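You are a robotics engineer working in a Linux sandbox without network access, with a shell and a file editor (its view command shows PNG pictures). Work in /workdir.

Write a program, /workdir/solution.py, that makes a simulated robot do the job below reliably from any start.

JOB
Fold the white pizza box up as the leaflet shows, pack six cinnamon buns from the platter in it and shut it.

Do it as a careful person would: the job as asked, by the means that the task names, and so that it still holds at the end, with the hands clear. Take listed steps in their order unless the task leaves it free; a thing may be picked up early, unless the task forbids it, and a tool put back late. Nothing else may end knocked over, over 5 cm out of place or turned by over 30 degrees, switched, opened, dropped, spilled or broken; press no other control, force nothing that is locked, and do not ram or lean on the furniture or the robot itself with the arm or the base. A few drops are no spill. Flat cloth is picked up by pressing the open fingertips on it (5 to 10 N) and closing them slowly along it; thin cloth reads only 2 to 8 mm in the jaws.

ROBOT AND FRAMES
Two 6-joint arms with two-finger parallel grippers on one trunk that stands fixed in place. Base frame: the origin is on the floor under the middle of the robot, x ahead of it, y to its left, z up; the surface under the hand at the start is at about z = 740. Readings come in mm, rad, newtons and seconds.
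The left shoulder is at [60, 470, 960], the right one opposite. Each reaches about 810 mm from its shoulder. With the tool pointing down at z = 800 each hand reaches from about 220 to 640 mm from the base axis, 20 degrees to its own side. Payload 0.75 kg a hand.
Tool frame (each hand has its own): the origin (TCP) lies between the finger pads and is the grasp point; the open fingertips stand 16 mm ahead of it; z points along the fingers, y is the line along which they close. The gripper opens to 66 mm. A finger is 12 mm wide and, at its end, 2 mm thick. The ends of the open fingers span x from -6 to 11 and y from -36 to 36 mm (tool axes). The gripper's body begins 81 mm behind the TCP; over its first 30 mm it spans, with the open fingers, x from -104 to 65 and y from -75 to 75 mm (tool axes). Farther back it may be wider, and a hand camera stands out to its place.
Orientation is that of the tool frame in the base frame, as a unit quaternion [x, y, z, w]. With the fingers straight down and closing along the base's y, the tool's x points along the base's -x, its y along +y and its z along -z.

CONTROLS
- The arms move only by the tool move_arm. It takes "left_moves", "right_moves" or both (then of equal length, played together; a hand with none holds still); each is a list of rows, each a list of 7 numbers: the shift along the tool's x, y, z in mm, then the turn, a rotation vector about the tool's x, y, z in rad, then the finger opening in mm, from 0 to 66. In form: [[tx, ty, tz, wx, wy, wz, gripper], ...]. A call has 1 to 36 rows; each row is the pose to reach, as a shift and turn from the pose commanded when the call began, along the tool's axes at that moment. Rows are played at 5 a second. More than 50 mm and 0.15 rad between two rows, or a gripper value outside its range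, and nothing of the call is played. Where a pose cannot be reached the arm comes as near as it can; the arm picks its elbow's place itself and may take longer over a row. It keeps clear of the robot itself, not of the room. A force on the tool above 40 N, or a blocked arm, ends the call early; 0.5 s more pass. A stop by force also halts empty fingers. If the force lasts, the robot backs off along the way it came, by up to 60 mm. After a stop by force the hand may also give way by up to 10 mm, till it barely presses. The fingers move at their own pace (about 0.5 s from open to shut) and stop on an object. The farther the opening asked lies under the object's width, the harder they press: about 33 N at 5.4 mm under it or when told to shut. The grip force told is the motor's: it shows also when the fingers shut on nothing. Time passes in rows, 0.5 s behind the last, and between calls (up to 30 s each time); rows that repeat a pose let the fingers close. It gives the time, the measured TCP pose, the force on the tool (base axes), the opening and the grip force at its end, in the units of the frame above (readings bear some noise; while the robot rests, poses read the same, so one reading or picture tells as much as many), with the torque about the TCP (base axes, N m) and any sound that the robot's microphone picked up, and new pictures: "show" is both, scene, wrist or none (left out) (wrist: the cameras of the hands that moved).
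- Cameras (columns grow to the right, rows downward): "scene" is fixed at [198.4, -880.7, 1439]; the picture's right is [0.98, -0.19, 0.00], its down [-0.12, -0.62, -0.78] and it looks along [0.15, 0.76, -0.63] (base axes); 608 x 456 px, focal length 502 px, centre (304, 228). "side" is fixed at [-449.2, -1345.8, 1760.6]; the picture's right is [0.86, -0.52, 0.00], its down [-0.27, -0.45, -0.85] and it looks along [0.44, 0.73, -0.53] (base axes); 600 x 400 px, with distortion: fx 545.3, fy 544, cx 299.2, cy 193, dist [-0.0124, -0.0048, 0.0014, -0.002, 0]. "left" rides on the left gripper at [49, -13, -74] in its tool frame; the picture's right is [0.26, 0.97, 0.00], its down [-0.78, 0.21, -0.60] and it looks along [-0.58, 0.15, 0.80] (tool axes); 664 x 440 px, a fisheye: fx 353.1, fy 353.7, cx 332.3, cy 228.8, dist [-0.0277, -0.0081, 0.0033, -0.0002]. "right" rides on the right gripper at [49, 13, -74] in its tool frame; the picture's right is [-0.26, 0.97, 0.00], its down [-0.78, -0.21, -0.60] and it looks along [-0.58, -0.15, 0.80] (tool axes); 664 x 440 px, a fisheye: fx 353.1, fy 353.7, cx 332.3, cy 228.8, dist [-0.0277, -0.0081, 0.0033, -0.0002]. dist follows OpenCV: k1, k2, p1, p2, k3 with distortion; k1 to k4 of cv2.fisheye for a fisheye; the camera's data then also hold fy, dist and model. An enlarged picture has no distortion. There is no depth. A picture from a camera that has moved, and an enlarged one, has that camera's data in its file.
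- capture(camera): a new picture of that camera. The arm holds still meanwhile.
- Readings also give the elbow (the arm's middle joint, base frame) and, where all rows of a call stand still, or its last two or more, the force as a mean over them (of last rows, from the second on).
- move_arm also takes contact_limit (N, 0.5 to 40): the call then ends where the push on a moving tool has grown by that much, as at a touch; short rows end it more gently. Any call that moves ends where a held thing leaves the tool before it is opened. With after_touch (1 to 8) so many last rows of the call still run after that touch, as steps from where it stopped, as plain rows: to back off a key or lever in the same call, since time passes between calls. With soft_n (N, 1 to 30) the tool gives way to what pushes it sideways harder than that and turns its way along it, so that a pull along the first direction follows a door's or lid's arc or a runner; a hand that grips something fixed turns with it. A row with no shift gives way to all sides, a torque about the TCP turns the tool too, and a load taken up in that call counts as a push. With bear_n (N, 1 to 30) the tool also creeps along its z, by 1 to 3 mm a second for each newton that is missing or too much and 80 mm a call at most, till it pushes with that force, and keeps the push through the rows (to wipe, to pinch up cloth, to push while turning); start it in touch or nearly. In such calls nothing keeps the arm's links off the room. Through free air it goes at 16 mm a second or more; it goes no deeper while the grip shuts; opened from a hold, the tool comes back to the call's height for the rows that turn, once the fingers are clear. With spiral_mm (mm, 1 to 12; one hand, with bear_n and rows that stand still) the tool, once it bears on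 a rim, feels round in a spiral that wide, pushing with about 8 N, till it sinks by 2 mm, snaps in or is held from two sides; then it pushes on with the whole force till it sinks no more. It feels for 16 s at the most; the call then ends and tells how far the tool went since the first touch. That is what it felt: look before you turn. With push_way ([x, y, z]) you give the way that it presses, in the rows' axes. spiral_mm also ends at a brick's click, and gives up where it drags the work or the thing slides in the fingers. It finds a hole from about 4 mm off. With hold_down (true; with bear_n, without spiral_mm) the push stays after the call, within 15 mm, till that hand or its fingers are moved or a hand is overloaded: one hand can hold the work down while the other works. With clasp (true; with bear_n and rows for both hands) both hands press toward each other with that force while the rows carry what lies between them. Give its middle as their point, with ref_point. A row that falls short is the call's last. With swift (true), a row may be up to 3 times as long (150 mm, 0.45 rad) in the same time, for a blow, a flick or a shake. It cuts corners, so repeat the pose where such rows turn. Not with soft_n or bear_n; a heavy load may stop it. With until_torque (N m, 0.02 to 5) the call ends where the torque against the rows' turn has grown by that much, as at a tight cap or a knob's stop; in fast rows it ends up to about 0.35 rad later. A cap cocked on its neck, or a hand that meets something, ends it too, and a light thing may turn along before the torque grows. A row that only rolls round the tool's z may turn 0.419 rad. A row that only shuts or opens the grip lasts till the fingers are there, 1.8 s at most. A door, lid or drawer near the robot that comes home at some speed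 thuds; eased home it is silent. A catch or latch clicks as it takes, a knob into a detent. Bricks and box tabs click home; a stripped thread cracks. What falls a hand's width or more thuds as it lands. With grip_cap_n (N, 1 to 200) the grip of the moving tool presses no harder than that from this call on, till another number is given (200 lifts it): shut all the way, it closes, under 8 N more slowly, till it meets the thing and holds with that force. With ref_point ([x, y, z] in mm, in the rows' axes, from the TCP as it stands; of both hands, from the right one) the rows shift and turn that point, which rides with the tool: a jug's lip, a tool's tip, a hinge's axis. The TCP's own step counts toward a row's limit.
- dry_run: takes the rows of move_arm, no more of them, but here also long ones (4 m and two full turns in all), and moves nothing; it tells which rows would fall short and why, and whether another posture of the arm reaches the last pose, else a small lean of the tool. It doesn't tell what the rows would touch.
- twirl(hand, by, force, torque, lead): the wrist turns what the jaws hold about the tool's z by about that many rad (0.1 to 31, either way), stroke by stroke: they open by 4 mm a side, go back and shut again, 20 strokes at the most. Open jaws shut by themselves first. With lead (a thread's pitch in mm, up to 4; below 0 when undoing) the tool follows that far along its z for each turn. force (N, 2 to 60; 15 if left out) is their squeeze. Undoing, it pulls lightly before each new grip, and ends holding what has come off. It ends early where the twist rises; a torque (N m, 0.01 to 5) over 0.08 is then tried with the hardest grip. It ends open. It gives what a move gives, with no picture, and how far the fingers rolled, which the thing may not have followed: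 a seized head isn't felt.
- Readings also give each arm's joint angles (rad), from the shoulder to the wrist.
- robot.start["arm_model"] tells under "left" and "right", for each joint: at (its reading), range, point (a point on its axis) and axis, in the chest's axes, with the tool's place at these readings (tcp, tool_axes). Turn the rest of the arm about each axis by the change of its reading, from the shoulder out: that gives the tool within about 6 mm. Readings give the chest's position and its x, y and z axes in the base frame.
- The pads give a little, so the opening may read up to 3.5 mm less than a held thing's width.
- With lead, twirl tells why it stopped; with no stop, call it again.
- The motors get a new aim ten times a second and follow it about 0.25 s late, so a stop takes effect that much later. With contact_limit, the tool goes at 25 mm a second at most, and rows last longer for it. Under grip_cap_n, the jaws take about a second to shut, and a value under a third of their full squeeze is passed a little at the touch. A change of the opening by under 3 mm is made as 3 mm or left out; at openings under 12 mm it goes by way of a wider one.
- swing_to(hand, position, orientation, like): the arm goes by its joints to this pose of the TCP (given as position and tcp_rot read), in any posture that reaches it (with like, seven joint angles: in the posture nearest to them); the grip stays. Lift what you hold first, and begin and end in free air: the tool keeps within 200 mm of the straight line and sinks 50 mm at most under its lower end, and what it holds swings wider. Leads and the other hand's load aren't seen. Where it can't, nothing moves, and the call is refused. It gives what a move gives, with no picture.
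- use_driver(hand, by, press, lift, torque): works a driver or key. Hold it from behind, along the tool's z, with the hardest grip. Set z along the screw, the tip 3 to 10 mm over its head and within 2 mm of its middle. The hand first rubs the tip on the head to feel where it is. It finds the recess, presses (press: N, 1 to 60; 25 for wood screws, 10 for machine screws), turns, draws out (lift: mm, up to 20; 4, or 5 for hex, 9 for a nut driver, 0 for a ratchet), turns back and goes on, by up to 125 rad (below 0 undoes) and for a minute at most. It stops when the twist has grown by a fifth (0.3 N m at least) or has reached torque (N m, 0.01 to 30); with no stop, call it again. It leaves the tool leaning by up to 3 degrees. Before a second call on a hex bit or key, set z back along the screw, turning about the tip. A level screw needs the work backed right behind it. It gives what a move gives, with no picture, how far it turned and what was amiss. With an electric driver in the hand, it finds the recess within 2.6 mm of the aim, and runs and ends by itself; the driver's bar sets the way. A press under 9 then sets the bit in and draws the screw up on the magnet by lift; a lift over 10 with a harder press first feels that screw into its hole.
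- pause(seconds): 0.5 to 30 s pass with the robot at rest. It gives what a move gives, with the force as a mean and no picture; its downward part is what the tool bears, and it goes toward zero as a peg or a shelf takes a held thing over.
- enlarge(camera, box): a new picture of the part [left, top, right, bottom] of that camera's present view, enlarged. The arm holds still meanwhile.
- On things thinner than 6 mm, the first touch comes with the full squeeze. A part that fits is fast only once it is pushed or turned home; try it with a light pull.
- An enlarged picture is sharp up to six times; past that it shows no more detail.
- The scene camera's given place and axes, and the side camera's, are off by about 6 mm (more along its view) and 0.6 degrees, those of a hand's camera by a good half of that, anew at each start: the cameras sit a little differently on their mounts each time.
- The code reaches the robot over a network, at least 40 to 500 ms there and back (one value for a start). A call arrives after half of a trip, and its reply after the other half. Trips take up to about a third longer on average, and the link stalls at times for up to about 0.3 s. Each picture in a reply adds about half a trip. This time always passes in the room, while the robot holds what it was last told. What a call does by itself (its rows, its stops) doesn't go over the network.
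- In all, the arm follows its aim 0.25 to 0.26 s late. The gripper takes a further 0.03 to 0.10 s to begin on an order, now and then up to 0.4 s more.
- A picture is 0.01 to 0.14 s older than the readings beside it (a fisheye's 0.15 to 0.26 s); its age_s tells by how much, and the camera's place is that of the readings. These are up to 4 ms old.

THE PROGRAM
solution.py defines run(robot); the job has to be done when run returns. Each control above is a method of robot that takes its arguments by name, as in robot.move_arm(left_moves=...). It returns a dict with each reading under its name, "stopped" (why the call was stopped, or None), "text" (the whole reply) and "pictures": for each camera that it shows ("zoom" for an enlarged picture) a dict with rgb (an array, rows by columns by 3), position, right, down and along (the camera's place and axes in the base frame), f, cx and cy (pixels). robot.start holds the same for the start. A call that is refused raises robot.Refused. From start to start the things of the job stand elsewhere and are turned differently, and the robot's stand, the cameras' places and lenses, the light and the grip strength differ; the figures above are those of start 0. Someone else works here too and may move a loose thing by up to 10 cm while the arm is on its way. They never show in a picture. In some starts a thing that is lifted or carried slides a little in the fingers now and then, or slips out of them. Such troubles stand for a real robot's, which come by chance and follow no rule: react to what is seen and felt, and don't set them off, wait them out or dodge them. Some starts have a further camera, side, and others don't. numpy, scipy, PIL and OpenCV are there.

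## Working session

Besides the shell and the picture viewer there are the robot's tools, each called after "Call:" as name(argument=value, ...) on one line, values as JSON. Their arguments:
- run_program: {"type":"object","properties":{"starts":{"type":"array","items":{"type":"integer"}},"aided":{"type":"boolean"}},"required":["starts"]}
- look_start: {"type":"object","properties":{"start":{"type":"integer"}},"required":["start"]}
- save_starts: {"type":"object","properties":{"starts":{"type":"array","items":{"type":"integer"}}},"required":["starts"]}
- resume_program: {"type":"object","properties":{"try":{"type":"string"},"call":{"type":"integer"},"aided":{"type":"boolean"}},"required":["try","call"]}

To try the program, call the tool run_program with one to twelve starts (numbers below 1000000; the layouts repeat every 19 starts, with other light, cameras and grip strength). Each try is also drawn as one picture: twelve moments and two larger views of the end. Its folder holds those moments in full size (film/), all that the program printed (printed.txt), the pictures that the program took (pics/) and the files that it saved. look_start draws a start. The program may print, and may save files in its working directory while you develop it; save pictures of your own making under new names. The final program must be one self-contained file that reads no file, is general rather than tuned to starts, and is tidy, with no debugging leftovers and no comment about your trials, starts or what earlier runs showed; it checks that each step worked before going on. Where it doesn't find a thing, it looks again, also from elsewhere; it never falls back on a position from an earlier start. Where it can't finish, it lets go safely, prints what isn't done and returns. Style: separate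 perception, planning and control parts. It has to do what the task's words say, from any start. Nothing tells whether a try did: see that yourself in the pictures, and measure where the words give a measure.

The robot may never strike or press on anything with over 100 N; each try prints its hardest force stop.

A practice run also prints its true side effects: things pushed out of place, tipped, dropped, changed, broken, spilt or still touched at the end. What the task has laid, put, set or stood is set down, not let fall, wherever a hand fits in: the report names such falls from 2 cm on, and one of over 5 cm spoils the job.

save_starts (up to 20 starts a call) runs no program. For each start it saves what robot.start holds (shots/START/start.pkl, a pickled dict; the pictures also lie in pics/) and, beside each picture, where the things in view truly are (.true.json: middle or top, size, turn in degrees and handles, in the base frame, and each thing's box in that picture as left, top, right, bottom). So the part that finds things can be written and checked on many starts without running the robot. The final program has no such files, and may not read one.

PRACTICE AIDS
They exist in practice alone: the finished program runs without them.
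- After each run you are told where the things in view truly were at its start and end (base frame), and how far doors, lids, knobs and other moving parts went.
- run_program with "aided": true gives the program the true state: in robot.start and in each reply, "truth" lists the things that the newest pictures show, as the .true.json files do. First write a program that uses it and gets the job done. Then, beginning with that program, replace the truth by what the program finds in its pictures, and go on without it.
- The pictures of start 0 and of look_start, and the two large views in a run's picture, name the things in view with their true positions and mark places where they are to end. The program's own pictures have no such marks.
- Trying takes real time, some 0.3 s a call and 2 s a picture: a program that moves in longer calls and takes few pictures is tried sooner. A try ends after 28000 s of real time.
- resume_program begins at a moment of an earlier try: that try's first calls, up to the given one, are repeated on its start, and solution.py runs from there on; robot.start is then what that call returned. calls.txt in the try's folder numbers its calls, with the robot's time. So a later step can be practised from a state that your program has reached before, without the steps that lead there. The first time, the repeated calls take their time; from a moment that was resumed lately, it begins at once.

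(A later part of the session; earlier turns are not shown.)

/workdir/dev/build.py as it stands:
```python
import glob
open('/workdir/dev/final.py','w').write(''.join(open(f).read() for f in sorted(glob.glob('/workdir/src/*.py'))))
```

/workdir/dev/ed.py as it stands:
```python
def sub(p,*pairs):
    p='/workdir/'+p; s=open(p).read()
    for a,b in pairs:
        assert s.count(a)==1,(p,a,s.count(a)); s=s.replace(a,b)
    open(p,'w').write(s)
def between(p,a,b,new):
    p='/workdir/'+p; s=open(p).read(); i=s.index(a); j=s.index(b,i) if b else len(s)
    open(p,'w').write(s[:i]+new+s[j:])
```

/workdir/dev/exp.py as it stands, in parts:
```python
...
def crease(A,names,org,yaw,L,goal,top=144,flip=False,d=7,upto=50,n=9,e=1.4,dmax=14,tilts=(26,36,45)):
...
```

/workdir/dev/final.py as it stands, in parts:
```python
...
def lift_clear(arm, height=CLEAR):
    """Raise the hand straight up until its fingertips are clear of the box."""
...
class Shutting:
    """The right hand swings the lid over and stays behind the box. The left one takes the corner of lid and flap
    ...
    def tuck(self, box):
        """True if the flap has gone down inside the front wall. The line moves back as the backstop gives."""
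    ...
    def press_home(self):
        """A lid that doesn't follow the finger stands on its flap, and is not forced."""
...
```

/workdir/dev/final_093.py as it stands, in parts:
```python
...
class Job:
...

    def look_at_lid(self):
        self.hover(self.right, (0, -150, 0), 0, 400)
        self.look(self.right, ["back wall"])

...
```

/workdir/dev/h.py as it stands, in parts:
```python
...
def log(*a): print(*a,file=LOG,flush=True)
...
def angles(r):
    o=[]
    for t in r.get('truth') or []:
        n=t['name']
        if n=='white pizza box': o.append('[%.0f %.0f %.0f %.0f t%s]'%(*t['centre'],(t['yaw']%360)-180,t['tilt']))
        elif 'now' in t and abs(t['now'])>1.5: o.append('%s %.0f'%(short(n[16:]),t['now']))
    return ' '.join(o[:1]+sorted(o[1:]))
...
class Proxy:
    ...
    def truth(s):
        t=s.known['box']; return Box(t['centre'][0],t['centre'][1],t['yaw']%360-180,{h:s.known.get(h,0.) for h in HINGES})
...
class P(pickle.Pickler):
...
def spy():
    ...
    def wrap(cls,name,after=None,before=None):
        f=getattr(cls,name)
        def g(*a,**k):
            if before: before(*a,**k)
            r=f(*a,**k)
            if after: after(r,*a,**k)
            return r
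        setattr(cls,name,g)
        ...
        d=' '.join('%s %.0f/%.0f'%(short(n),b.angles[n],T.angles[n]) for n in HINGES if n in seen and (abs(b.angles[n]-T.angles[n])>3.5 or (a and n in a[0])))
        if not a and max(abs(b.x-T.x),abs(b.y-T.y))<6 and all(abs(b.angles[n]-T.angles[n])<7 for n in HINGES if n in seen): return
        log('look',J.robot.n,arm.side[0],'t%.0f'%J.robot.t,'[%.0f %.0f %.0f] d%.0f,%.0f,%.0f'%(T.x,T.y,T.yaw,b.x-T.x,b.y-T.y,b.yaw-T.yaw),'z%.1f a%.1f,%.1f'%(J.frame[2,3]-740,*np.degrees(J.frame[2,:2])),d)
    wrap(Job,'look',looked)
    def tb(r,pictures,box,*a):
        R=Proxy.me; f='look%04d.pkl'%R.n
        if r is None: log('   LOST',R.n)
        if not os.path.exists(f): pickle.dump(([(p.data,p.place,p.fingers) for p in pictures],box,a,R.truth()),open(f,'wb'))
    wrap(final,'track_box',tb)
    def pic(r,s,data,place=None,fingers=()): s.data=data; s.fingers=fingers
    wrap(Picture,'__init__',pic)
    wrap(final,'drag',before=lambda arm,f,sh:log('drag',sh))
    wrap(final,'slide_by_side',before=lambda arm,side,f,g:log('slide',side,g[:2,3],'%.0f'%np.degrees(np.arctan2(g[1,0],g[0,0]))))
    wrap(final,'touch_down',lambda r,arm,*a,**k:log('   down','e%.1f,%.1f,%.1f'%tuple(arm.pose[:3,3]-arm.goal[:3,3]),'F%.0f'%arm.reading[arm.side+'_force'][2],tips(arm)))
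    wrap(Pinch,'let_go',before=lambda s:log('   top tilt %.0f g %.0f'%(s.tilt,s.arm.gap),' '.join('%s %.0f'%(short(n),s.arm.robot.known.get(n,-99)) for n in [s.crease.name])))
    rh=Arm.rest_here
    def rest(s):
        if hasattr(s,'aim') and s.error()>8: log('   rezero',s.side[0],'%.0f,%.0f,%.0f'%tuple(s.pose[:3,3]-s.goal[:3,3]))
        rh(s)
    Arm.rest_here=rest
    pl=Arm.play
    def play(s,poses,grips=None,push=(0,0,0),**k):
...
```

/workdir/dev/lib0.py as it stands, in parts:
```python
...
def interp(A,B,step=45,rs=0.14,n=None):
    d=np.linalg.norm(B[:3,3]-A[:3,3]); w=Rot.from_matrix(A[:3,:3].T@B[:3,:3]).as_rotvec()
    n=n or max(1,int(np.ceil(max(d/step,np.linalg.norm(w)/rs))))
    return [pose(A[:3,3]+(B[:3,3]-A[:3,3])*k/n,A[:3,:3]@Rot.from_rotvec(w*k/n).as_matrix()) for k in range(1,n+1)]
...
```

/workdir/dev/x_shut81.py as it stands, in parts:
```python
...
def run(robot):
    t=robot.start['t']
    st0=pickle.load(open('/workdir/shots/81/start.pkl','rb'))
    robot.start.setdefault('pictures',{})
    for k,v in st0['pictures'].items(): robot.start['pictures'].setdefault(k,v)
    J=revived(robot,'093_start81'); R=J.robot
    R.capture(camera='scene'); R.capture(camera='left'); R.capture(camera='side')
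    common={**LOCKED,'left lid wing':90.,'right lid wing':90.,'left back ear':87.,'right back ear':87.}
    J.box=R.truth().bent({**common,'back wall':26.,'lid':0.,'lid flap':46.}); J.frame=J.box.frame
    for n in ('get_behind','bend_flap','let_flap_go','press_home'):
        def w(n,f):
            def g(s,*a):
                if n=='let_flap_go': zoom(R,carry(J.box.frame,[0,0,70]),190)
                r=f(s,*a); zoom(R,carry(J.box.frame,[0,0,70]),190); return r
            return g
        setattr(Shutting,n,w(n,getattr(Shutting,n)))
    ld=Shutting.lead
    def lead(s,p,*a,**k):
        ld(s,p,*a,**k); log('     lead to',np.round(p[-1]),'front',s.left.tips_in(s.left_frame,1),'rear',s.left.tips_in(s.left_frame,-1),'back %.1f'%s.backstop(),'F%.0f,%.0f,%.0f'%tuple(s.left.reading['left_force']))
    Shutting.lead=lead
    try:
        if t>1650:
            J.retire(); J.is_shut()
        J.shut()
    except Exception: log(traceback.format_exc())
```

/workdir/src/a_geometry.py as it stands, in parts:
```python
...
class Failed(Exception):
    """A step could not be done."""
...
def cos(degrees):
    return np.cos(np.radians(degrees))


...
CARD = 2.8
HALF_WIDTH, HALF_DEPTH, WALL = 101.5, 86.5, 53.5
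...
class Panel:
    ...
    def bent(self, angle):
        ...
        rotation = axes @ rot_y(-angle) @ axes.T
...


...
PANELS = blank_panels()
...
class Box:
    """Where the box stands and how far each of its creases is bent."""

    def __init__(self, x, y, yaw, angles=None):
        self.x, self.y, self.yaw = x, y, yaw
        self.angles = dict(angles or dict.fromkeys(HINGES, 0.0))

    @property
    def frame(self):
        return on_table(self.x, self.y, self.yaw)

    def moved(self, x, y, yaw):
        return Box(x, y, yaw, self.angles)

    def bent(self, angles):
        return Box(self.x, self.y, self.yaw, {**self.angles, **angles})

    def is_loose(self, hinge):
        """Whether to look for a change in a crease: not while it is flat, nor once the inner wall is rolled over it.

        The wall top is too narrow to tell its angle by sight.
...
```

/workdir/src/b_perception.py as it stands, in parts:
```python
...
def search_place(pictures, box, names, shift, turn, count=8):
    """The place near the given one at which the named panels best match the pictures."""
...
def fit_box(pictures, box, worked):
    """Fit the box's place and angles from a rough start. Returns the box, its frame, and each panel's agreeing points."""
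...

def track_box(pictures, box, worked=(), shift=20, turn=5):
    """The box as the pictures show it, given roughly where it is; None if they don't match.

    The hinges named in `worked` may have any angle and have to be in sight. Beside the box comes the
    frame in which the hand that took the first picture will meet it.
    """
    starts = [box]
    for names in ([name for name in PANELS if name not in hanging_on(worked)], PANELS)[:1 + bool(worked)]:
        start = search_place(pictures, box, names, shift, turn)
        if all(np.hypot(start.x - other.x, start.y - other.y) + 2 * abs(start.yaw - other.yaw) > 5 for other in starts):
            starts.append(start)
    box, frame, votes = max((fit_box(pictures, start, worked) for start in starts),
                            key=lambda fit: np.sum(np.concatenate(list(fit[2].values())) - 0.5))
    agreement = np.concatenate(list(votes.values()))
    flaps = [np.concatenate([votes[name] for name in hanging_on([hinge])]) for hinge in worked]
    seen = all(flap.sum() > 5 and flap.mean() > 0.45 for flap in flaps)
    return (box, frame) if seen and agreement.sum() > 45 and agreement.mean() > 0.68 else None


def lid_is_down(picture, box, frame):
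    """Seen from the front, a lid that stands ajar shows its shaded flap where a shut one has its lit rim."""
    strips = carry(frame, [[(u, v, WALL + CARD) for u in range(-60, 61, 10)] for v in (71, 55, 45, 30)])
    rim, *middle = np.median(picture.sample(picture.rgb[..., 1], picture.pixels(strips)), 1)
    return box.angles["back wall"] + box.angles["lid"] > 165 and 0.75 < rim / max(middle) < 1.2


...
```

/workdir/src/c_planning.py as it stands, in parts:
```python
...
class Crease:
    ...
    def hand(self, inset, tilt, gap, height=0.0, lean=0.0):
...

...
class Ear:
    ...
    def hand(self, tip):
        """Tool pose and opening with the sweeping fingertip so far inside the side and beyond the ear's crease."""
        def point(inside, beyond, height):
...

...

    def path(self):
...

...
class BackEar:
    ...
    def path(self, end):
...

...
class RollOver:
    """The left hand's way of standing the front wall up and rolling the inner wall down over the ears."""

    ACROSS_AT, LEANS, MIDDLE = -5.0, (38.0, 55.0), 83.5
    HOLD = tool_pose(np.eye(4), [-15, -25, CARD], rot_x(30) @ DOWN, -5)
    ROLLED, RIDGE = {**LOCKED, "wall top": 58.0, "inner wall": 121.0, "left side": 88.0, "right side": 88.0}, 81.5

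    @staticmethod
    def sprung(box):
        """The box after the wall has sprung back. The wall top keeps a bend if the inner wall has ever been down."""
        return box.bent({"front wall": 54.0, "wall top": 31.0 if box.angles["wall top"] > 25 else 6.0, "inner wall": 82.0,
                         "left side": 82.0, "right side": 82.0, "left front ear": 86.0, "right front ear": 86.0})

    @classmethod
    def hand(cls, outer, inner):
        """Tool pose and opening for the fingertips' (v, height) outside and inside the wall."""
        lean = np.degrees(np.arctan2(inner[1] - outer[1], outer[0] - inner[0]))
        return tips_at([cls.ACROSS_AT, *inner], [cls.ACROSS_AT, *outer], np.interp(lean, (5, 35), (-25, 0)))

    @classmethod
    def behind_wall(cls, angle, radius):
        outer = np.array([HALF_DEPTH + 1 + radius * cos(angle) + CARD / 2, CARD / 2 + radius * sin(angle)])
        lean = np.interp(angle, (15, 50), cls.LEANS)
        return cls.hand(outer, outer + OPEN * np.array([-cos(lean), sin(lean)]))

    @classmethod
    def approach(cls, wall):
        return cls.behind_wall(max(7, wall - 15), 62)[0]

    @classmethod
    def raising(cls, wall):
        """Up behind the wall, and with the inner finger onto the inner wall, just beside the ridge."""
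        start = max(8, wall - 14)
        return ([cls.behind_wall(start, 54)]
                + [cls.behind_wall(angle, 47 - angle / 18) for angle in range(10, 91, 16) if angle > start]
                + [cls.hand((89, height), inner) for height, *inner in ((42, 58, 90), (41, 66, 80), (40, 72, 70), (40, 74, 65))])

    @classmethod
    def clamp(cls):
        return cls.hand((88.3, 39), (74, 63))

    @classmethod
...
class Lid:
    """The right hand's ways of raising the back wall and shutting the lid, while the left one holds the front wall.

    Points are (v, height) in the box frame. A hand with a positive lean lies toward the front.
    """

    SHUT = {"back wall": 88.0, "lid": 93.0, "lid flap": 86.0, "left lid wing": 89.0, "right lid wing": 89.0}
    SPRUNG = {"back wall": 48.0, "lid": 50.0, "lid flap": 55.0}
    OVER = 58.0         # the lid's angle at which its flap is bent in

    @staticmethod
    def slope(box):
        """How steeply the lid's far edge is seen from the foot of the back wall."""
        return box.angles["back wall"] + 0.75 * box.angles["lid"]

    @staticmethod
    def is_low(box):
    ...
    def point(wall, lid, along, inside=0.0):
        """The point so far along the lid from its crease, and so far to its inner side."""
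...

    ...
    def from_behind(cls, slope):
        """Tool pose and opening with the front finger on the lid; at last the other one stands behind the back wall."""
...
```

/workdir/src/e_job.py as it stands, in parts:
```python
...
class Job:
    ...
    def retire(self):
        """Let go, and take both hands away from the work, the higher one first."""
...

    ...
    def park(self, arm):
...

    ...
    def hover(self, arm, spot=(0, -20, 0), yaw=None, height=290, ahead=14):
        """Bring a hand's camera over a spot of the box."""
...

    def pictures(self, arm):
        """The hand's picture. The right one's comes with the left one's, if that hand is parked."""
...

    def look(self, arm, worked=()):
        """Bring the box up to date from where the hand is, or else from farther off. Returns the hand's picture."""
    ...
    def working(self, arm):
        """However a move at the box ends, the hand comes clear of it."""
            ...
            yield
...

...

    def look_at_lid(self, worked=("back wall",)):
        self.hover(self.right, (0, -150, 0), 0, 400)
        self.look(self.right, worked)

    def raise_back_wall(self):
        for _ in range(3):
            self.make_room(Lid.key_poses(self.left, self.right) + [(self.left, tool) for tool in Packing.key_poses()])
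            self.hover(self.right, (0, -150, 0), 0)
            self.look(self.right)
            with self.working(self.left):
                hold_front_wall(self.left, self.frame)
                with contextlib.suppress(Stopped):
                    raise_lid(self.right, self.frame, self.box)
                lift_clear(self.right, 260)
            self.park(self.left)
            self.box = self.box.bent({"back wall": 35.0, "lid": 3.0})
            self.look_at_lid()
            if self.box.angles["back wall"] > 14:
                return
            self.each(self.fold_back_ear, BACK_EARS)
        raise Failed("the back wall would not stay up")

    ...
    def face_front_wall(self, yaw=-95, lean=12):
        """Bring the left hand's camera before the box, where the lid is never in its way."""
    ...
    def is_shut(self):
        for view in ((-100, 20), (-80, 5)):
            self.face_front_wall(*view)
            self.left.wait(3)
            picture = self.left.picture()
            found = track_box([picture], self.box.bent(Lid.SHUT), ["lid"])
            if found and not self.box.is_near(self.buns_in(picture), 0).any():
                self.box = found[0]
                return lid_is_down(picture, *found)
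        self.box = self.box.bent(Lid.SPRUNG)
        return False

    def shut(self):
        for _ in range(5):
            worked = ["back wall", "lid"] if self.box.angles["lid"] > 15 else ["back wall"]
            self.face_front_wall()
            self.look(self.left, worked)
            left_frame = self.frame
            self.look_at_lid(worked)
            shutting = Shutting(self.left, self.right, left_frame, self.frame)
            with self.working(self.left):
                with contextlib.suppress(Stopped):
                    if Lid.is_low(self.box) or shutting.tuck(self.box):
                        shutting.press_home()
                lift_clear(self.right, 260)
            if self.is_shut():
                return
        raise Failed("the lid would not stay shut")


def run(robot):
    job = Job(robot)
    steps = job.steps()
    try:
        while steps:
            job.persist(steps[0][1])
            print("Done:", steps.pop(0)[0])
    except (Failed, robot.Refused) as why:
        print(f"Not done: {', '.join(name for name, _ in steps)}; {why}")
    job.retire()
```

Call:
resume_program(try="093_start81", call=1080, aided=true)

```text
start 81: the program ran to its end; ended at 1950 s after 156 calls; force stops 1, the hardest at 50 N; side effects: none; picture: runs/103_start81/film.png
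truly, at the start (base frame, mm): white pizza box middle [394.0, -260.0, 741.0], turned 158.0 degrees; cinnamon bun middle [428.0, 146.0, 762.0], turned 2.0 degrees; white pizza box inside top [394.0, -261.0, 743.0], turned 158.0 degrees; cinnamon bun middle [258.0, 133.0, 762.0], turned 94.0 degrees; cinnamon bun middle [265.0, 49.0, 762.0], turned 161.0 degrees; cinnamon bun middle [343.0, 140.0, 762.0], turned -132.0 degrees; cinnamon bun middle [434.0, 62.0, 762.0], turned 69.0 degrees; cinnamon bun middle [349.0, 56.0, 762.0], turned -65.0 degrees; platter middle [346.0, 98.0, 745.0], turned -86.0 degrees; white pizza box front wall middle [436.0, -155.0, 741.0], turned to -0.0 degrees (shut 90.0, open 0.0); white pizza box right front ear middle [317.0, -108.0, 741.0], turned to -0.0 degrees (shut 90.0, open 0.0); white pizza box right side middle [275.0, -213.0, 741.0], turned to 0.0 degrees (shut 90.0, open 0.0); white pizza box wall top middle [447.0, -127.0, 741.0], turned to -0.0 degrees (shut 90.0, open 0.0); white pizza box inner wall middle [458.0, -99.0, 741.0], turned to -0.0 degrees (shut 90.0, open 0.0); white pizza box back wall middle [353.0, -365.0, 741.0], turned to -0.0 degrees (shut 90.0, open 0.0); white pizza box right back ear middle [234.0, -317.0, 741.0], turned to 0.0 degrees (shut 90.0, open 0.0)
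truly, at the end (base frame, mm): white pizza box middle [317.0, -74.0, 741.0], turned -176.0 degrees; white pizza box inside top [317.0, -76.0, 743.0], turned -176.0 degrees; white pizza box wall top middle [312.0, 10.0, 795.0], turned to 81.8 degrees (shut 90.0, open 0.0); platter middle [346.0, 102.0, 745.0], turned -86.0 degrees; white pizza box front wall middle [311.0, 13.0, 768.0], turned to 89.5 degrees (shut 90.0, open 0.0); white pizza box lid flap middle [312.0, 1.0, 772.0], turned to 87.2 degrees (shut 90.0, open 0.0); white pizza box inner wall middle [312.0, 6.0, 769.0], turned to 97.3 degrees (shut 90.0, open 0.0); white pizza box right front ear middle [239.0, 4.0, 768.0], turned to 89.6 degrees (shut 90.0, open 0.0); white pizza box lid middle [318.0, -81.0, 794.0], turned to 92.5 degrees (shut 90.0, open 0.0); white pizza box left lid wing middle [415.0, -71.0, 774.0], turned to 89.0 degrees (shut 90.0, open 0.0); white pizza box left side middle [419.0, -67.0, 768.0], turned to 89.4 degrees (shut 90.0, open 0.0); white pizza box right lid wing middle [221.0, -84.0, 774.0], turned to 89.9 degrees (shut 90.0, open 0.0); white pizza box right side middle [216.0, -81.0, 768.0], turned to 89.4 degrees (shut 90.0, open 0.0); white pizza box back wall middle [323.0, -161.0, 768.0], turned to 87.6 degrees (shut 90.0, open 0.0)
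truly, parts that move: white pizza box front wall turns from 90 (shut) to 0 (open) degrees: -0 at the start, -0 to 90.5 on the way, 89.5 at the end; white pizza box right front ear turns from 90 (shut) to 0 (open) degrees: -0 at the start, -0 to 90.1 on the way, 89.6 at the end; white pizza box right side turns from 90 (shut) to 0 (open) degrees: 0 at the start, 0 to 89.4 on the way, 89.4 at the end; white pizza box wall top turns from 90 (shut) to 0 (open) degrees: -0 at the start, -0 to 82.7 on the way, 81.8 at the end; white pizza box inner wall turns from 90 (shut) to 0 (open) degrees: -0 at the start, -0 to 97.3 on the way, 97.3 at the end; white pizza box back wall turns from 90 (shut) to 0 (open) degrees: -0 at the start, -0 to 90.5 on the way, 87.6 at the end; white pizza box right back ear turns from 90 (shut) to 0 (open) degrees: 0 at the start, 0 to 90 on the way, 89.4 at the end; white pizza box lid flap turns from 90 (shut) to 0 (open) degrees: 65.1 at the start, 38.1 to 139.5 on the way, 87.2 at the end
```

```bash
cd /workdir && cut -c1-220 runs/103_start81/log.txt
```

```text
RETIRE
is_shut False 87+66 [307 -86 741 5 t0] bw 85 fw 90 l 69 lf 65 llw 89 ls 89 rlw 90 rs 89 wt 82
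   LOST 16
look 19 l t1715 [307 -86 5] d11,0,-1 z-0.5 a-0.0,0.0 wt 86/82 bw 85/85 l 69/69 lf 86/65 llw 97/89
look 22 r t1722 [307 -86 5] d5,-0,-1 z0.1 a-0.0,0.0 wt 86/82 bw 85/85 l 29/69 lf 82/65 llw 97/89
  . 28 r t1738 F-0,-1,0 g 0.2 0.6 stopped in row 4 (right hand): the force on the tool passed its limit at 50 N (the readings are from  [315 -107 741 4 t0] bw 90 fw 90 l 85 lf 48 llw 89 ls 89 rlw 90 rs 89 wt 82
  buns 35 t1750 6/6 9,-2 9,-7 10,-8 10,6 9,-2 8,-3
   LOST 39
is_shut False 48+50 [315 -107 741 4 t0] fw 90 iw 97 l 52 lf 54 llw 89 rlw 90 wt 82
look 42 l t1765 [315 -107 4] d9,1,-0 z0.8 a-0.0,-0.0 wt 86/82 iw 94/97 l 50/52
look 45 r t1773 [315 -107 4] d11,1,-0 z0.2 a-0.0,-0.0 wt 86/82 iw 94/97 l 52/52
   zoom [315 -107 742 4 t0] bw 89 fw 90 iw 97 l 52 lbe 90 rbe 90 rfe 90 wt 82
     lead to [118 175] front [  0.7 117.6 175. ] rear [  0.7 117.6 175. ] back -88.1 F1,1,-5
  swing_over None l t1797 e1,-0,-0 F1,1,-5 g 0.0 0.1 [314 -88 741 4 t0] bw 70 l 52 lbe 89 lf 54 llw 89 rbe 88 rlw 90 wt 82
  backstop uvh 1,-88,46 r t1794 e1,-0,1 F-6,-7,6 g 0.0 0.1 [315 -107 741 4 t0] bw 90 fw 90 iw 97 lbe 90 lf 54 rbe 90 rfe 90 wt 82
     lead to [ 64. 168.] front [  1.   63.2 168.3] rear [  0.9  30.6 197.7] back -88.1 F-6,9,1
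     lead to [ 72. 126.] front [ -0.3  70.8 127.3] rear [ -0.4  38.1 157. ] back -88.1 F0,-1,6
  bend_flap 126.3429375023615 l t1801 e-0,-1,1 F0,-1,6 g 44.2 1.0 [314 -87 741 4 t0] bw 69 iw 97 l 56 lbe 89 lf 101 llw 89 rbe 89 wt 82
   zoom [314 -87 741 4 t0] bw 69 iw 97 l 56 lbe 89 lf 101 llw 89 rbe 89 wt 82
     lead to [ 72. 100.] front [-1.6 70.5 99.6] rear [ -1.7  37.9 129. ] back -88.1 F0,-1,4
     lead to [72. 82.] front [-3.6 69.5 81.7] rear [ -3.7  46.5 102.5] back -88.1 F1,-1,4
     lead to [72. 66.] front [-4.8 70.8 64.8] rear [-4.9 47.8 85.5] back -88.1 F-1,1,4
   zoom [314 -86 742 4 t0] bw 68 fw 90 iw 97 l 55 lbe 89 rbe 88 rfe 90 wt 82
     lead to [74. 66.] front [ 0.9 71.7 69.4] rear [ 0.9 42.6 80.3] back -88.1 F-5,12,3
     lead to [46. 77.] front [ -0.4 100.   57.2] rear [-0.3 45.6 76.8] back -88.1 F6,-12,-3
   zoom [314 -84 742 4 t0] bw 66 fw 90 iw 97 l 56 lbe 89 rbe 88 rfe 90 wt 82
  tuck True l t1809 e-0,-0,-0 F6,-12,-3 g 57.8 0.1 [314 -84 742 4 t0] bw 66 fw 90 iw 97 l 56 lbe 89 rbe 88 rfe 90 wt 82
     lead to [48 67] front [ 0.3 99.2 54.1] rear [ 0.2 45.6 74.6] back -88.1 F-2,-1,10
     lead to [50 62] front [ 0.9 98.2 53.3] rear [ 0.7 44.9 74. ] back -88.1 F1,-1,12
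     lead to [50. 58.] front [ 1.5 96.5 51.7] rear [ 1.3 43.4 72.7] back -112.7 F-1,-0,15
     lead to [50. 58.] front [ 1.4 95.7 50.9] rear [ 1. 43. 72.] back -112.7 F-3,2,16
     lead to [50. 58.] front [ 1.5 95.4 50.7] rear [ 1.2 42.9 71.9] back -112.7 F-3,4,19
     lead to [50. 58.] front [ 1.6 95.5 50.8] rear [ 1.3 43.2 71.9] back -112.7 F2,-5,22
  press_home None l t1820 e1,-3,4 F1,-4,-4 g 57.8 0.0 [315 -81 741 4 t0] fw 90 iw 97 l 58 lf 85 ls 89 rfe 90 rs 89 wt 82
   zoom [315 -81 741 4 t0] fw 90 iw 97 l 58 lf 84 ls 89 rfe 90 rs 89 wt 82
   LOST 86
  buns 90 t1840 6/6 9,1 11,-0 11,-3 8,2 11,5
is_shut False 48+50 [315 -81 741 4 t0] fw 90 iw 97 l 54 lf 61 llw 89 rfe 90 rlw 90 wt 82
look 93 l t1845 [315 -81 4] d10,-18,0 z0.3 a0.0,0.0 wt 86/82 iw 94/97 l 53/54 lf 56/61
look 96 r t1852 [315 -81 4] d10,0,0 z0.2 a0.0,0.0 wt 86/82 iw 94/97 l 54/54
   zoom [315 -81 741 4 t0] bw 89 fw 90 iw 97 lbe 90 lf 61 rbe 90 rfe 90 wt 82
     lead to [118 175] front [  2.  118.8 175.1] rear [  2.  118.8 175.1] back -87.4 F1,-1,-6
  swing_over None l t1880 e2,1,0 F1,-1,-6 g 0.0 18.8 [314 -79 741 5 t0] bw 90 l 53 lbe 90 lf 61 llw 89 rbe 90 rlw 90 wt 82
  backstop uvh 1,-87,47 r t1877 e1,-0,2 F-6,-8,3 g 0.0 17.1 [315 -81 741 4 t0] bw 90 fw 90 iw 97 lbe 90 lf 61 rbe 90 rfe 90 wt 83
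     lead to [ 67. 164.] front [  1.4  66.1 163.8] rear [  1.2  33.2 193.5] back -87.4 F-5,8,2
     lead to [ 72. 126.] front [  3.9  78.3 125.6] rear [  4.   44.4 155.6] back -87.4 F-1,8,10
  bend_flap 126.3429375023615 l t1885 e4,6,-0 F-1,8,10 g 45.2 2.5 [319 -78 742 4 t0] bw 84 fw 90 iw 97 l 68 lbe 89 lf 92 rbe 89 wt 82
   zoom [319 -78 742 4 t0] bw 84 fw 90 iw 97 l 68 lbe 89 lf 92 rbe 89 wt 82
     lead to [ 72. 100.] front [  3.9  75.  101.5] rear [  4.4  41.9 131.4] back -87.4 F1,1,5
     lead to [72. 82.] front [ 2.6 72.8 84.8] rear [  2.8  50.5 105. ] back -87.4 F1,2,6
     lead to [72. 66.] front [ 2.3 73.  67.8] rear [ 2.6 50.7 88. ] back -87.4 F2,-1,5
   zoom [318 -78 741 4 t0] bw 86 fw 90 iw 97 l 79 lbe 89 lf 137 rbe 89 wt 82
     lead to [74. 66.] front [ 6.2 70.8 80.8] rear [ 6.5 39.9 93.4] back -87.4 F-8,19,13
     lead to [46. 77.] front [ 0.1 99.9 56.5] rear [ 0.2 44.8 76.9] back -87.4 F6,-13,-3
   zoom [318 -77 741 4 t0] bw 90 fw 90 iw 97 l 80 lbe 90 lf 97 rbe 90 wt 82
  tuck True l t1892 e0,-0,-0 F6,-13,-3 g 58.7 1.5 [318 -77 741 4 t0] bw 90 fw 90 iw 97 l 80 lbe 90 lf 97 rbe 90 wt 82
     lead to [48 67] front [ -0.4 100.7  56.7] rear [-0.3 46.3 77.3] back -87.4 F-1,4,15
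     lead to [50 62] front [-0.1 98.7 53.8] rear [ 0.1 44.8 74.7] back -87.4 F-1,-1,14
     lead to [50. 58.] front [ 0.4 97.7 52.8] rear [ 0.5 44.1 73.9] back -108.3 F-2,1,18
     lead to [50. 58.] front [ 0.5 97.4 52.5] rear [ 0.6 44.  73.8] back -108.3 F-0,-3,18
     lead to [50. 58.] front [ 0.5 97.2 52.5] rear [ 0.4 43.9 73.8] back -108.3 F-2,1,21
     lead to [50. 58.] front [ 0.6 97.1 52.6] rear [ 0.5 44.  73.8] back -108.3 F-2,2,24
  press_home None l t1903 e-1,-4,5 F0,-2,-5 g 58.3 0.1 [317 -74 741 4 t0] fw 90 iw 97 l 84 lf 95 llw 89 rfe 90 rlw 90 wt 82
   zoom [317 -74 741 4 t0] fw 90 iw 97 l 84 lf 95 llw 89 rfe 90 rlw 90 wt 82
is_shut False 89+82 [317 -74 741 4 t0] bw 87 fw 90 iw 97 l 84 lf 92 rbe 89 rfe 90 wt 82
look 140 l t1919 [317 -74 4] d9,0,-0 z-0.2 a0.0,0.0 wt 86/82 iw 94/97 bw 88/87 l 82/84 lf 86/92
look 143 r t1924 [317 -74 4] d5,-0,-0 z-0.0 a0.0,0.0 wt 86/82 iw 94/97 l 83/84 lf 86/92
     lead to [48 67] front [  1.1 105.5  45.6] rear [ 1.4 49.9 65.3] back -190.7 F1,-1,4
     lead to [50 62] front [  1.2 106.1  41.7] rear [ 1.1 50.4 61.7] back -190.7 F0,-2,3
     lead to [50. 58.] front [  0.9 106.7  36.2] rear [ 0.8 50.9 56.1] back -191.7 F1,-2,5
  press_home None l t1939 e1,0,1 F0,-1,-6 g 59.0 0.0 [317 -74 741 4 t0] fw 90 iw 97 l 92 lf 87 llw 89 ls 89 rfe 90 wt 82
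   zoom [317 -74 741 4 t0] fw 90 iw 97 l 92 lf 87 llw 89 ls 89 rfe 90 wt 82
is_shut True 88+93 [317 -74 741 4 t0] fw 90 iw 97 l 92 lf 87 llw 89 ls 89 rfe 90 wt 82
```

```bash
cd /workdir && cat dev/t_look.py | head -40; ls runs/103_start81/*.pkl | xargs -n1 basename | tr '\n' ' '; python3 dev/vv.py 103_81:0016 103_81:0022 103_81:0039 103_81:0093; cat dev/vv.py
```

```text
"""regression on saved looks: python3 dev/t_look.py [run prefixes]"""
import os; os.environ['OMP_NUM_THREADS']=os.environ['OPENBLAS_NUM_THREADS']='1'
import sys,pickle,glob,time; sys.path.insert(0,'/workdir/dev')
from final import *
from multiprocessing import Pool
cv2.setNumThreads(1)
short=lambda n:''.join(w[0] for w in n.split())
def items(pre):
    for d in sorted(d for p in pre for d in glob.glob('/workdir/runs/%s*'%p)):
        fs=sorted(glob.glob(d+'/lo[os]*.pkl'),key=os.path.getmtime); last=None
        looks=sorted(glob.glob(d+'/look*.pkl'))
        for f in fs: yield d[14:].replace('_start','_'),f
from v import load
def one(it):
    tag,f=it; ps,_,box,a,T=load(f)
    if len(a)>1 or T is None: return None
    if os.environ.get('ONE'): ps=ps[:1]
    t=time.time(); r=track_box(ps,box,*a); t=time.time()-t
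    return tag,os.path.basename(f)[2:-4].replace('ok',''),r and r[0],T,a[0] if a else (),t,'',r and r[1]
if __name__=='__main__':
    with Pool(2) as P: R=[r for r in P.map(one,list(items(sys.argv[1:] or ['078']))) if r]
    bad=0; errs=[]
    for tag in sorted({r[0] for r in R}):
        rs=[r for r in R if r[0]==tag]; D=np.array([[r[2].x-r[3].x,r[2].y-r[3].y] for r in rs if r[2] and r[3]]); med=np.median(D,0) if len(D) else 0; o=[]
        for _,n,b,T,w,t,_,F in rs:
            if b is None: o.append(n+':LOST'); continue
            if T is None: o.append(n+':ok?[%.0f %.0f]'%(b.x,b.y)); continue
            d=np.array([b.x-T.x,b.y-T.y])-med; e=['d%.0f,%.0f'%tuple(d)] if np.linalg.norm(d)>4.5 else []
            ang=lambda B,k:B.angles[k]+(B.angles['wall top'] if k=='inner wall' else 0)
            e+=['%s %.0f/%.0f'%(short(k),ang(b,k),ang(T,k)) for k in w if abs(ang(b,k)-ang(T,k))>5]; errs+=[ang(b,k)-ang(T,k) for k in w]
            if e: o.append(n+':'+' '.join(e))
        bad+=len(o)
        if o: print(tag,len(rs),' | '.join(o))
    print('bad',bad,'of',len(R),'median angle err %.1f'%np.median(np.abs(errs)),'time %.1f'%np.mean([r[5] for r in R]))
buns013.pkl buns035.pkl buns090.pkl buns137.pkl buns156.pkl look0013.pkl look0016.pkl look0019.pkl look0022.pkl look0035.pkl look0039.pkl look0042.pkl look0045.pkl look0086.pkl look0090.pkl look0093.pkl look0096.pkl look0137.pkl look0140.pkl look0143.pkl look0156.pkl 0016 4.0s LOST d0,0,0 z0.0  n190 0.53
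0022 3.4s  d5,-0,-1 z0.1 wt 86/82 l 29/69 lf 82/65 rfe 90/0 rbe 87/0 llw 97/89 lfe 90/0 lbe 87/0 n77 0.97
0039 2.7s LOST d0,0,0 z0.0  n169 0.47
0093 3.4s  d10,-18,0 z0.3 wt 86/82 iw 94/97 bw 57/65 lf 56/61 lfe 90/0 n224 0.82
import sys,pickle,glob,time; sys.path.insert(0,'/workdir/dev')
from v import *
ims=[]
for f in sys.argv[1:]:
    r,n=f.split(':'); a,b=r.split('_'); t,im=replay(glob.glob('/workdir/runs/%03d_start%s/lo*%s.pkl'%(int(a),b,n))[0]); print(t); ims+=im
if len(ims)%2 and len(ims)>1: ims.append(ims[0]*0)
Image.fromarray(np.vstack([np.hstack(ims[i:i+2]) for i in range(0,len(ims),2)])).save('/tmp/m.png')
```

View /tmp/m.png

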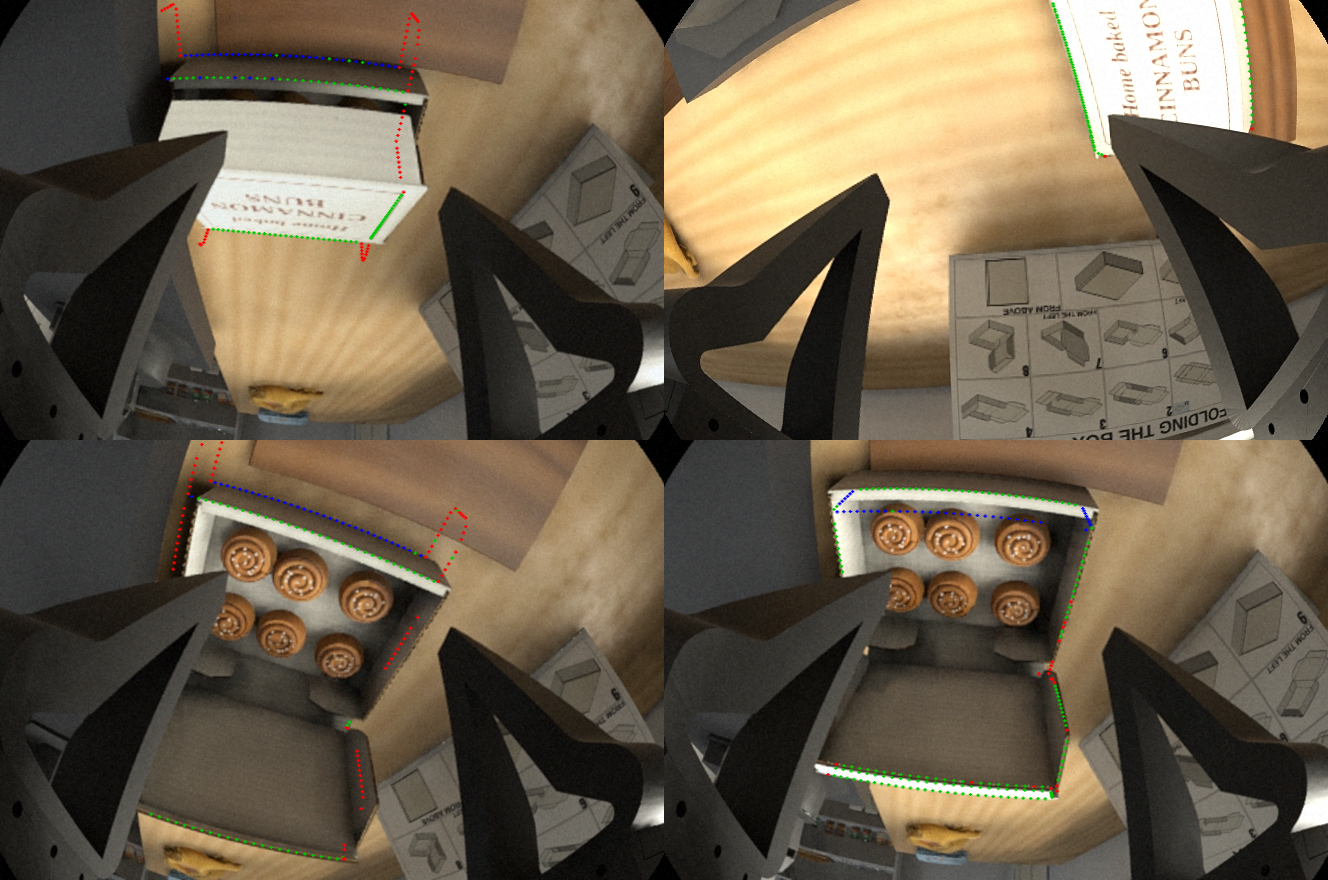

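```bash
cd /workdir && cat dev/v.py
```

```text
"""replay saved looks: python3 dev/v.py RUN n n n  -> /tmp/m.png"""
import sys,pickle,glob,time; sys.path.insert(0,'/workdir/dev')
from final import *
from PIL import Image
short=lambda n:''.join(w[0] for w in n.split())
def load(f):
    x=pickle.load(open(f,'rb'))
    if len(x)==6:
        x=([x[:3]],)+x[3:]; b,T=x[1],x[3]
        if T is not None and b.angles['wall top']<75:
            w=31. if T.angles['wall top']>25 else 3.*(b.angles['inner wall']>0); b.angles['inner wall']=min(b.angles['inner wall']+b.angles['wall top']-w,84); b.angles['wall top']=w
    return ([Picture(*p) for p in x[0]],[p[0] for p in x[0]])+x[1:]
def replay(f,draw=True):
    ps,datas,box,a,T=load(f); t=time.time(); r=track_box(ps,box,*a); t=time.time()-t
    b=r[0] if r else (T or box); T=T or box
    txt='%s %.1fs %s d%.0f,%.0f,%.0f z%.1f '%(f[-8:-4],t,'' if r else 'LOST',b.x-T.x,b.y-T.y,b.yaw-T.yaw,r[1][2,3]-740 if r else 0)+' '.join('%s %.0f/%.0f'%(short(n),b.angles[n],T.angles[n]) for n in HINGES if abs(b.angles[n]-T.angles[n])>3.5)
    if not draw: return txt,None
    b=fit_edges(ps,b,[],([1.]*3+[.002]*3)*len(ps)+([1e-3]*3 if r else [8,8,2]),(6,5,4,3,2))[0]; ims=[]
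    for p,data in zip(ps,datas):
        E=Edges(p,b); ag=E.agreement; im=np.ascontiguousarray(data['rgb']).copy(); ims.append(im); txt+=' n%d %.2f'%(len(ag),ag.mean())
        for q,g in zip(E.pixels,ag): cv2.circle(im,(int(q[0]*16),int(q[1]*16)),16,(0,200,0) if g==1 else (0,0,255) if g else (255,0,0),-1,cv2.LINE_AA,4)
    return txt,ims
```

```bash
cd /workdir && cat > /tmp/e2.py <<'EOF'
import sys; sys.path.insert(0,'/workdir/dev')
from ed import *
between('src/c_planning.py','''    @classmethod
    def at_wall(cls, wall):''','''    @classmethod
    def on_flap(cls, lid, flap):''','''    @classmethod
    def astride_crease(cls, wall, lid, along):
        """Tool pose and opening with the front finger on the lid, and the other one where it stops the upright wall."""
        lean = np.interp(along, (12, 50), (-52, -40))
        gap = (cls.point(90, lid, along, -CARD / 2)[0] + HALF_DEPTH + CARD / 2) / cos(lean)
        return cls.hand(cls.point(wall, lid, along, -CARD / 2), lean, gap / 2), gap

    @classmethod
    def swing(cls, box):
        """The right hand's way to bring the lid over, and the lid's angle after it.

        A lid that has kept a bend would only bend on under the finger, so that one is pushed close to its crease.
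        """
        wall, lid = box.angles["back wall"], box.angles["lid"]
        if lid < 15:
            return [cls.from_behind(slope) for slope in (*np.arange(cls.slope(box) - 8, 148, 5), 148, 148)], cls.OVER
        over = np.clip(lid, cls.OVER, 72)
        return ([cls.astride_crease(angle, lid + 6 * (lid < cls.OVER), 12) for angle in (*np.arange(wall - 10, 88, 6), 90)]
                + [cls.astride_crease(90, over, along) for along in (20, 28, 36, 43, 50, 50)]), over

''')
sub('src/c_planning.py',
('''    SPRUNG = {"back wall": 48.0, "lid": 50.0, "lid flap": 55.0}
''','''    RAISED = {"back wall": 35.0, "lid": 3.0}
    OPEN_STATES = [{"back wall": wall, "lid": lid, "lid flap": flap}       # in which a failed go may leave it
                   for wall, lid, flap in ((48, 4, 46), (48, 28, 46), (48, 52, 58), (66, 55, 60), (85, 69, 62), (87, 82, 90))]
'''))
sub('src/b_perception.py',
('''def track_box(pictures, box, worked=(), shift=20, turn=5):''','''def support(fit):
    return np.sum(np.concatenate(list(fit[2].values())) - 0.5)


def likeliest(pictures, guesses):
    """Of some guesses at the box, the one that can be fitted best, as fitted."""
    return max((fit_box(pictures, search_place(pictures, guess, PANELS, 40, 8), ()) for guess in guesses), key=support)[0]


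def track_box(pictures, box, worked=(), shift=20, turn=5):'''),
('''    box, frame, votes = max((fit_box(pictures, start, worked) for start in starts),
                            key=lambda fit: np.sum(np.concatenate(list(fit[2].values())) - 0.5))
''','''    box, frame, votes = max((fit_box(pictures, start, worked) for start in starts), key=support)
'''),
('''    return box.angles["back wall"] + box.angles["lid"] > 165 and 0.75''','''    return box.lid_is_low and 0.75'''))
sub('src/a_geometry.py',
('''    def moved(self, x, y, yaw):''','''    @property
    def lid_is_low(self):
        """Whether the lid's flap reaches below the top of the front wall."""
        return self.angles["back wall"] + self.angles["lid"] > 165

    def moved(self, x, y, yaw):'''))
sub('src/c_planning.py',
('''    @staticmethod
    def is_low(box):
        """Whether the flap reaches below the top of the front wall."""
        return box.angles["back wall"] + box.angles["lid"] > 165

''',''))
sub('src/e_job.py',
('''    def look_at_lid(self, worked=("back wall",)):
        self.hover(self.right, (0, -150, 0), 0, 400)
        self.look(self.right, worked)''','''    def look_at_lid(self):
        self.hover(self.right, (0, -150, 0), 0, 400)
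        self.look(self.right, ["back wall"])'''),
('''self.box.bent({"back wall": 35.0, "lid": 3.0})''','''self.box.bent(Lid.RAISED)'''),
('''                self.box = found[0]
                return lid_is_down(picture, *found)
        self.box = self.box.bent(Lid.SPRUNG)
        return False
''','''                self.box = found[0]
                return lid_is_down(picture, *found)
        return False

    def first_frames(self):
        """The frames in which the left and the right hand will meet the box."""
        self.face_front_wall()
        self.look(self.left, ["back wall"])
        left_frame = self.frame
        self.look_at_lid()
        return left_frame, self.frame

    def frames_anew(self):
        """The same after a go that has failed: the lid may stand anyhow, and the box may have slid."""
        self.park(self.left)
        self.hover(self.right, (0, -40, 0), None, 380)
        self.box = likeliest(self.pictures(self.right), [self.box.bent(state) for state in Lid.OPEN_STATES])
        self.look(self.right)
        box, right_frame = self.box, self.frame
        self.face_front_wall()
        self.look(self.left)
        self.box = box
        return self.frame, right_frame
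'''))
between('src/e_job.py','''    def shut(self):''','''def run(robot):''','''    def shut(self):
        for attempt in range(5):
            shutting = Shutting(self.left, self.right, *(self.frames_anew() if attempt else self.first_frames()))
            with self.working(self.left):
                with contextlib.suppress(Stopped):
                    if self.box.lid_is_low or shutting.tuck(self.box):
                        shutting.press_home()
                lift_clear(self.right, 260)
            if self.is_shut():
                return
        raise Failed("the lid would not stay shut")


''')
sub('dev/x_shut81.py',('''            J.retire(); J.is_shut()
''','''            J.retire(); J.first_frames=J.frames_anew
'''))
EOF
python3 /tmp/e2.py && python3 dev/build.py && cp dev/x_shut81.py solution.py && python3 - <<'EOF'
import sys; sys.path.insert(0,'/workdir/dev')
from ed import *
sub('dev/h.py',("    wrap(final,'track_box',tb)\n","""    wrap(final,'track_box',tb)
    def lk(r,pictures,guesses):
        R=Proxy.me; T=R.truth(); pickle.dump(([(p.data,p.place,p.fingers) for p in pictures],guesses,T),open('lid%04d.pkl'%R.n,'wb'))
        log('likeliest',R.n,'d%.0f,%.0f'%(r.x-T.x,r.y-T.y),*['%.0f/%.0f'%(r.angles[n],T.angles[n]) for n in ('back wall','lid','lid flap')])
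    wrap(final,'likeliest',lk)
"""))
EOF
```

```text
(no output)
```

Call:
resume_program(try="093_start81", call=1080, aided=true)

```text
start 81: the program ran to its end; ended at 1766 s after 51 calls; force stops 0; side effects: none; picture: runs/104_start81/film.png
truly, at the start (base frame, mm): white pizza box middle [394.0, -260.0, 741.0], turned 158.0 degrees; cinnamon bun middle [428.0, 146.0, 762.0], turned 2.0 degrees; white pizza box inside top [394.0, -261.0, 743.0], turned 158.0 degrees; cinnamon bun middle [258.0, 133.0, 762.0], turned 94.0 degrees; cinnamon bun middle [265.0, 49.0, 762.0], turned 161.0 degrees; cinnamon bun middle [343.0, 140.0, 762.0], turned -132.0 degrees; cinnamon bun middle [434.0, 62.0, 762.0], turned 69.0 degrees; cinnamon bun middle [349.0, 56.0, 762.0], turned -65.0 degrees; platter middle [346.0, 98.0, 745.0], turned -86.0 degrees; white pizza box front wall middle [436.0, -155.0, 741.0], turned to -0.0 degrees (shut 90.0, open 0.0); white pizza box right front ear middle [317.0, -108.0, 741.0], turned to -0.0 degrees (shut 90.0, open 0.0); white pizza box right side middle [275.0, -213.0, 741.0], turned to 0.0 degrees (shut 90.0, open 0.0); white pizza box wall top middle [447.0, -127.0, 741.0], turned to -0.0 degrees (shut 90.0, open 0.0); white pizza box inner wall middle [458.0, -99.0, 741.0], turned to -0.0 degrees (shut 90.0, open 0.0); white pizza box back wall middle [353.0, -365.0, 741.0], turned to -0.0 degrees (shut 90.0, open 0.0); white pizza box right back ear middle [234.0, -317.0, 741.0], turned to 0.0 degrees (shut 90.0, open 0.0)
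truly, at the end (base frame, mm): white pizza box middle [309.0, -85.0, 741.0], turned -175.0 degrees; white pizza box inside top [309.0, -87.0, 743.0], turned -175.0 degrees; white pizza box wall top middle [303.0, -2.0, 795.0], turned to 82.4 degrees (shut 90.0, open 0.0); white pizza box lid middle [310.0, -92.0, 794.0], turned to 92.5 degrees (shut 90.0, open 0.0); platter middle [346.0, 99.0, 745.0], turned -85.0 degrees; white pizza box back wall middle [316.0, -172.0, 768.0], turned to 87.6 degrees (shut 90.0, open 0.0); white pizza box front wall middle [303.0, 2.0, 768.0], turned to 89.5 degrees (shut 90.0, open 0.0); white pizza box lid flap middle [303.0, -10.0, 772.0], turned to 87.2 degrees (shut 90.0, open 0.0); white pizza box inner wall middle [303.0, -5.0, 769.0], turned to 96.8 degrees (shut 90.0, open 0.0); white pizza box left lid wing middle [407.0, -81.0, 774.0], turned to 89.0 degrees (shut 90.0, open 0.0); white pizza box right lid wing middle [213.0, -96.0, 774.0], turned to 90.0 degrees (shut 90.0, open 0.0); white pizza box left side middle [411.0, -77.0, 768.0], turned to 89.3 degrees (shut 90.0, open 0.0); white pizza box right side middle [208.0, -93.0, 768.0], turned to 89.3 degrees (shut 90.0, open 0.0); pizza box leaflet middle [677.0, -203.0, 873.0], turned -100.0 degrees
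truly, parts that move: white pizza box front wall turns from 90 (shut) to 0 (open) degrees: -0 at the start, -0 to 89.5 on the way, 89.5 at the end; white pizza box right front ear turns from 90 (shut) to 0 (open) degrees: -0 at the start, -0 to -0 on the way, -0 at the end; white pizza box right side turns from 90 (shut) to 0 (open) degrees: 0 at the start, 0 to 89.3 on the way, 89.3 at the end; white pizza box wall top turns from 90 (shut) to 0 (open) degrees: -0 at the start, -0 to 82.4 on the way, 82.4 at the end; white pizza box inner wall turns from 90 (shut) to 0 (open) degrees: -0 at the start, -0 to 96.8 on the way, 96.8 at the end; white pizza box back wall turns from 90 (shut) to 0 (open) degrees: -0 at the start, -0 to 90.4 on the way, 87.6 at the end; white pizza box right back ear turns from 90 (shut) to 0 (open) degrees: 0 at the start, 0 to 90 on the way, 89.3 at the end; white pizza box lid flap turns from 90 (shut) to 0 (open) degrees: 65.1 at the start, 60 to 100 on the way, 87.2 at the end
```

```bash
cd /workdir && cut -c1-200 runs/104_start81/log.txt
```

```text
RETIRE
likeliest 15 d10,-0 85/85 69/69 63/65
look 17 r t1704 [307 -86 5] d9,-0,-1 z-0.6 a0.0,0.0 wt 86/82 llw 93/89
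look 20 l t1721 [307 -86 5] d11,1,-1 z-0.5 a0.1,0.0 wt 86/82 llw 93/89
   zoom [307 -78 741 5 t0] bw 90 fw 90 iw 97 l 64 lf 60 llw 89 ls 89 rbe 90 rlw 90 rs 89 wt 82
  backstop uvh -1,-89,35 r t1731 e-0,-1,1 F-1,-3,-6 g 62.4 0.0 [307 -78 741 5 t0] bw 90 fw 90 iw 97 l 64 lf 60 llw 89 ls 89 rlw 90 rs 89 wt 82
     lead to [ 91. 118.] front [  2.1  90.5 117.4] rear [  2.1  57.9 146.7] back -88.9 F-4,7,2
     lead to [72. 87.] front [ 0.8 73.5 85.2] rear [  0.8  40.8 114.7] back -88.9 F-5,11,3
  bend_flap 87.08300280680434 l t1740 e1,1,-2 F-5,11,3 g 44.0 0.5 [309 -84 741 4 t0] bw 86 fw 90 iw 97 l 75 lf 93 llw 89 ls 89 rbe 89 rlw 90 rs 89 wt 82
   zoom [309 -85 741 4 t0] bw 86 fw 90 iw 97 l 75 lf 93 llw 89 ls 89 rlw 90 rs 89 wt 82
     lead to [72. 87.] front [ 1.1 69.9 87.6] rear [  1.5  37.2 117.3] back -88.9 F-3,9,3
     lead to [72. 82.] front [-1.9 71.1 83. ] rear [ -1.8  48.1 103.8] back -88.9 F0,1,6
     lead to [72. 66.] front [-1.3 72.3 67.1] rear [-1.1 49.1 87.9] back -88.9 F1,1,6
   zoom [309 -85 741 5 t0] bw 87 fw 90 iw 97 l 81 lf 100 llw 89 ls 89 rlw 90 rs 89 wt 82
     lead to [74. 66.] front [ 1.1 74.6 66.4] rear [ 1.1 45.4 77. ] back -88.9 F-5,15,4
     lead to [46. 77.] front [-3.5 97.4 56.5] rear [-3.7 42.6 76.3] back -88.9 F6,-11,-4
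   zoom [309 -85 741 4 t0] bw 87 fw 90 iw 97 l 85 lf 92 llw 89 ls 89 rlw 90 rs 89 wt 82
  tuck True l t1748 e-3,-3,-1 F6,-11,-4 g 58.2 0.2 [309 -85 741 4 t0] bw 87 fw 90 iw 97 l 85 lf 92 llw 89 ls 89 rlw 90 rs 89 wt 82
     lead to [48 67] front [ -3.9 101.2  47. ] rear [-4.1 46.6 67. ] back -88.9 F-0,-2,5
     lead to [50 62] front [ -3.4 102.   41. ] rear [-3.7 47.3 61. ] back -88.9 F-0,-1,5
     lead to [50. 58.] front [ -3.5 102.4  37.8] rear [-3.8 47.6 57.8] back -111.9 F1,-2,5
  press_home None l t1755 e-2,-2,2 F2,-4,-5 g 58.1 0.0 [309 -85 741 5 t0] bw 88 fw 90 iw 97 l 92 lf 87 llw 89 ls 89 rlw 90 rs 89 wt 82
   zoom [309 -85 741 5 t0] bw 88 fw 90 iw 97 l 92 lf 87 llw 89 ls 89 rlw 90 rs 89 wt 82
is_shut True 88+93 [309 -85 741 5 t0] bw 88 fw 90 iw 97 l 92 lf 87 llw 89 ls 89 rlw 90 rs 89 wt 82
```

```bash
cd /workdir && python3 - <<'EOF'
import sys; sys.path.insert(0,'/workdir/dev')
from ed import *
sub('src/c_planning.py',("over = np.clip(lid, cls.OVER, 72)","over = np.clip(wall + lid - 90, cls.OVER, 70)"))
EOF
python3 dev/build.py
```

```text
(no output)
```

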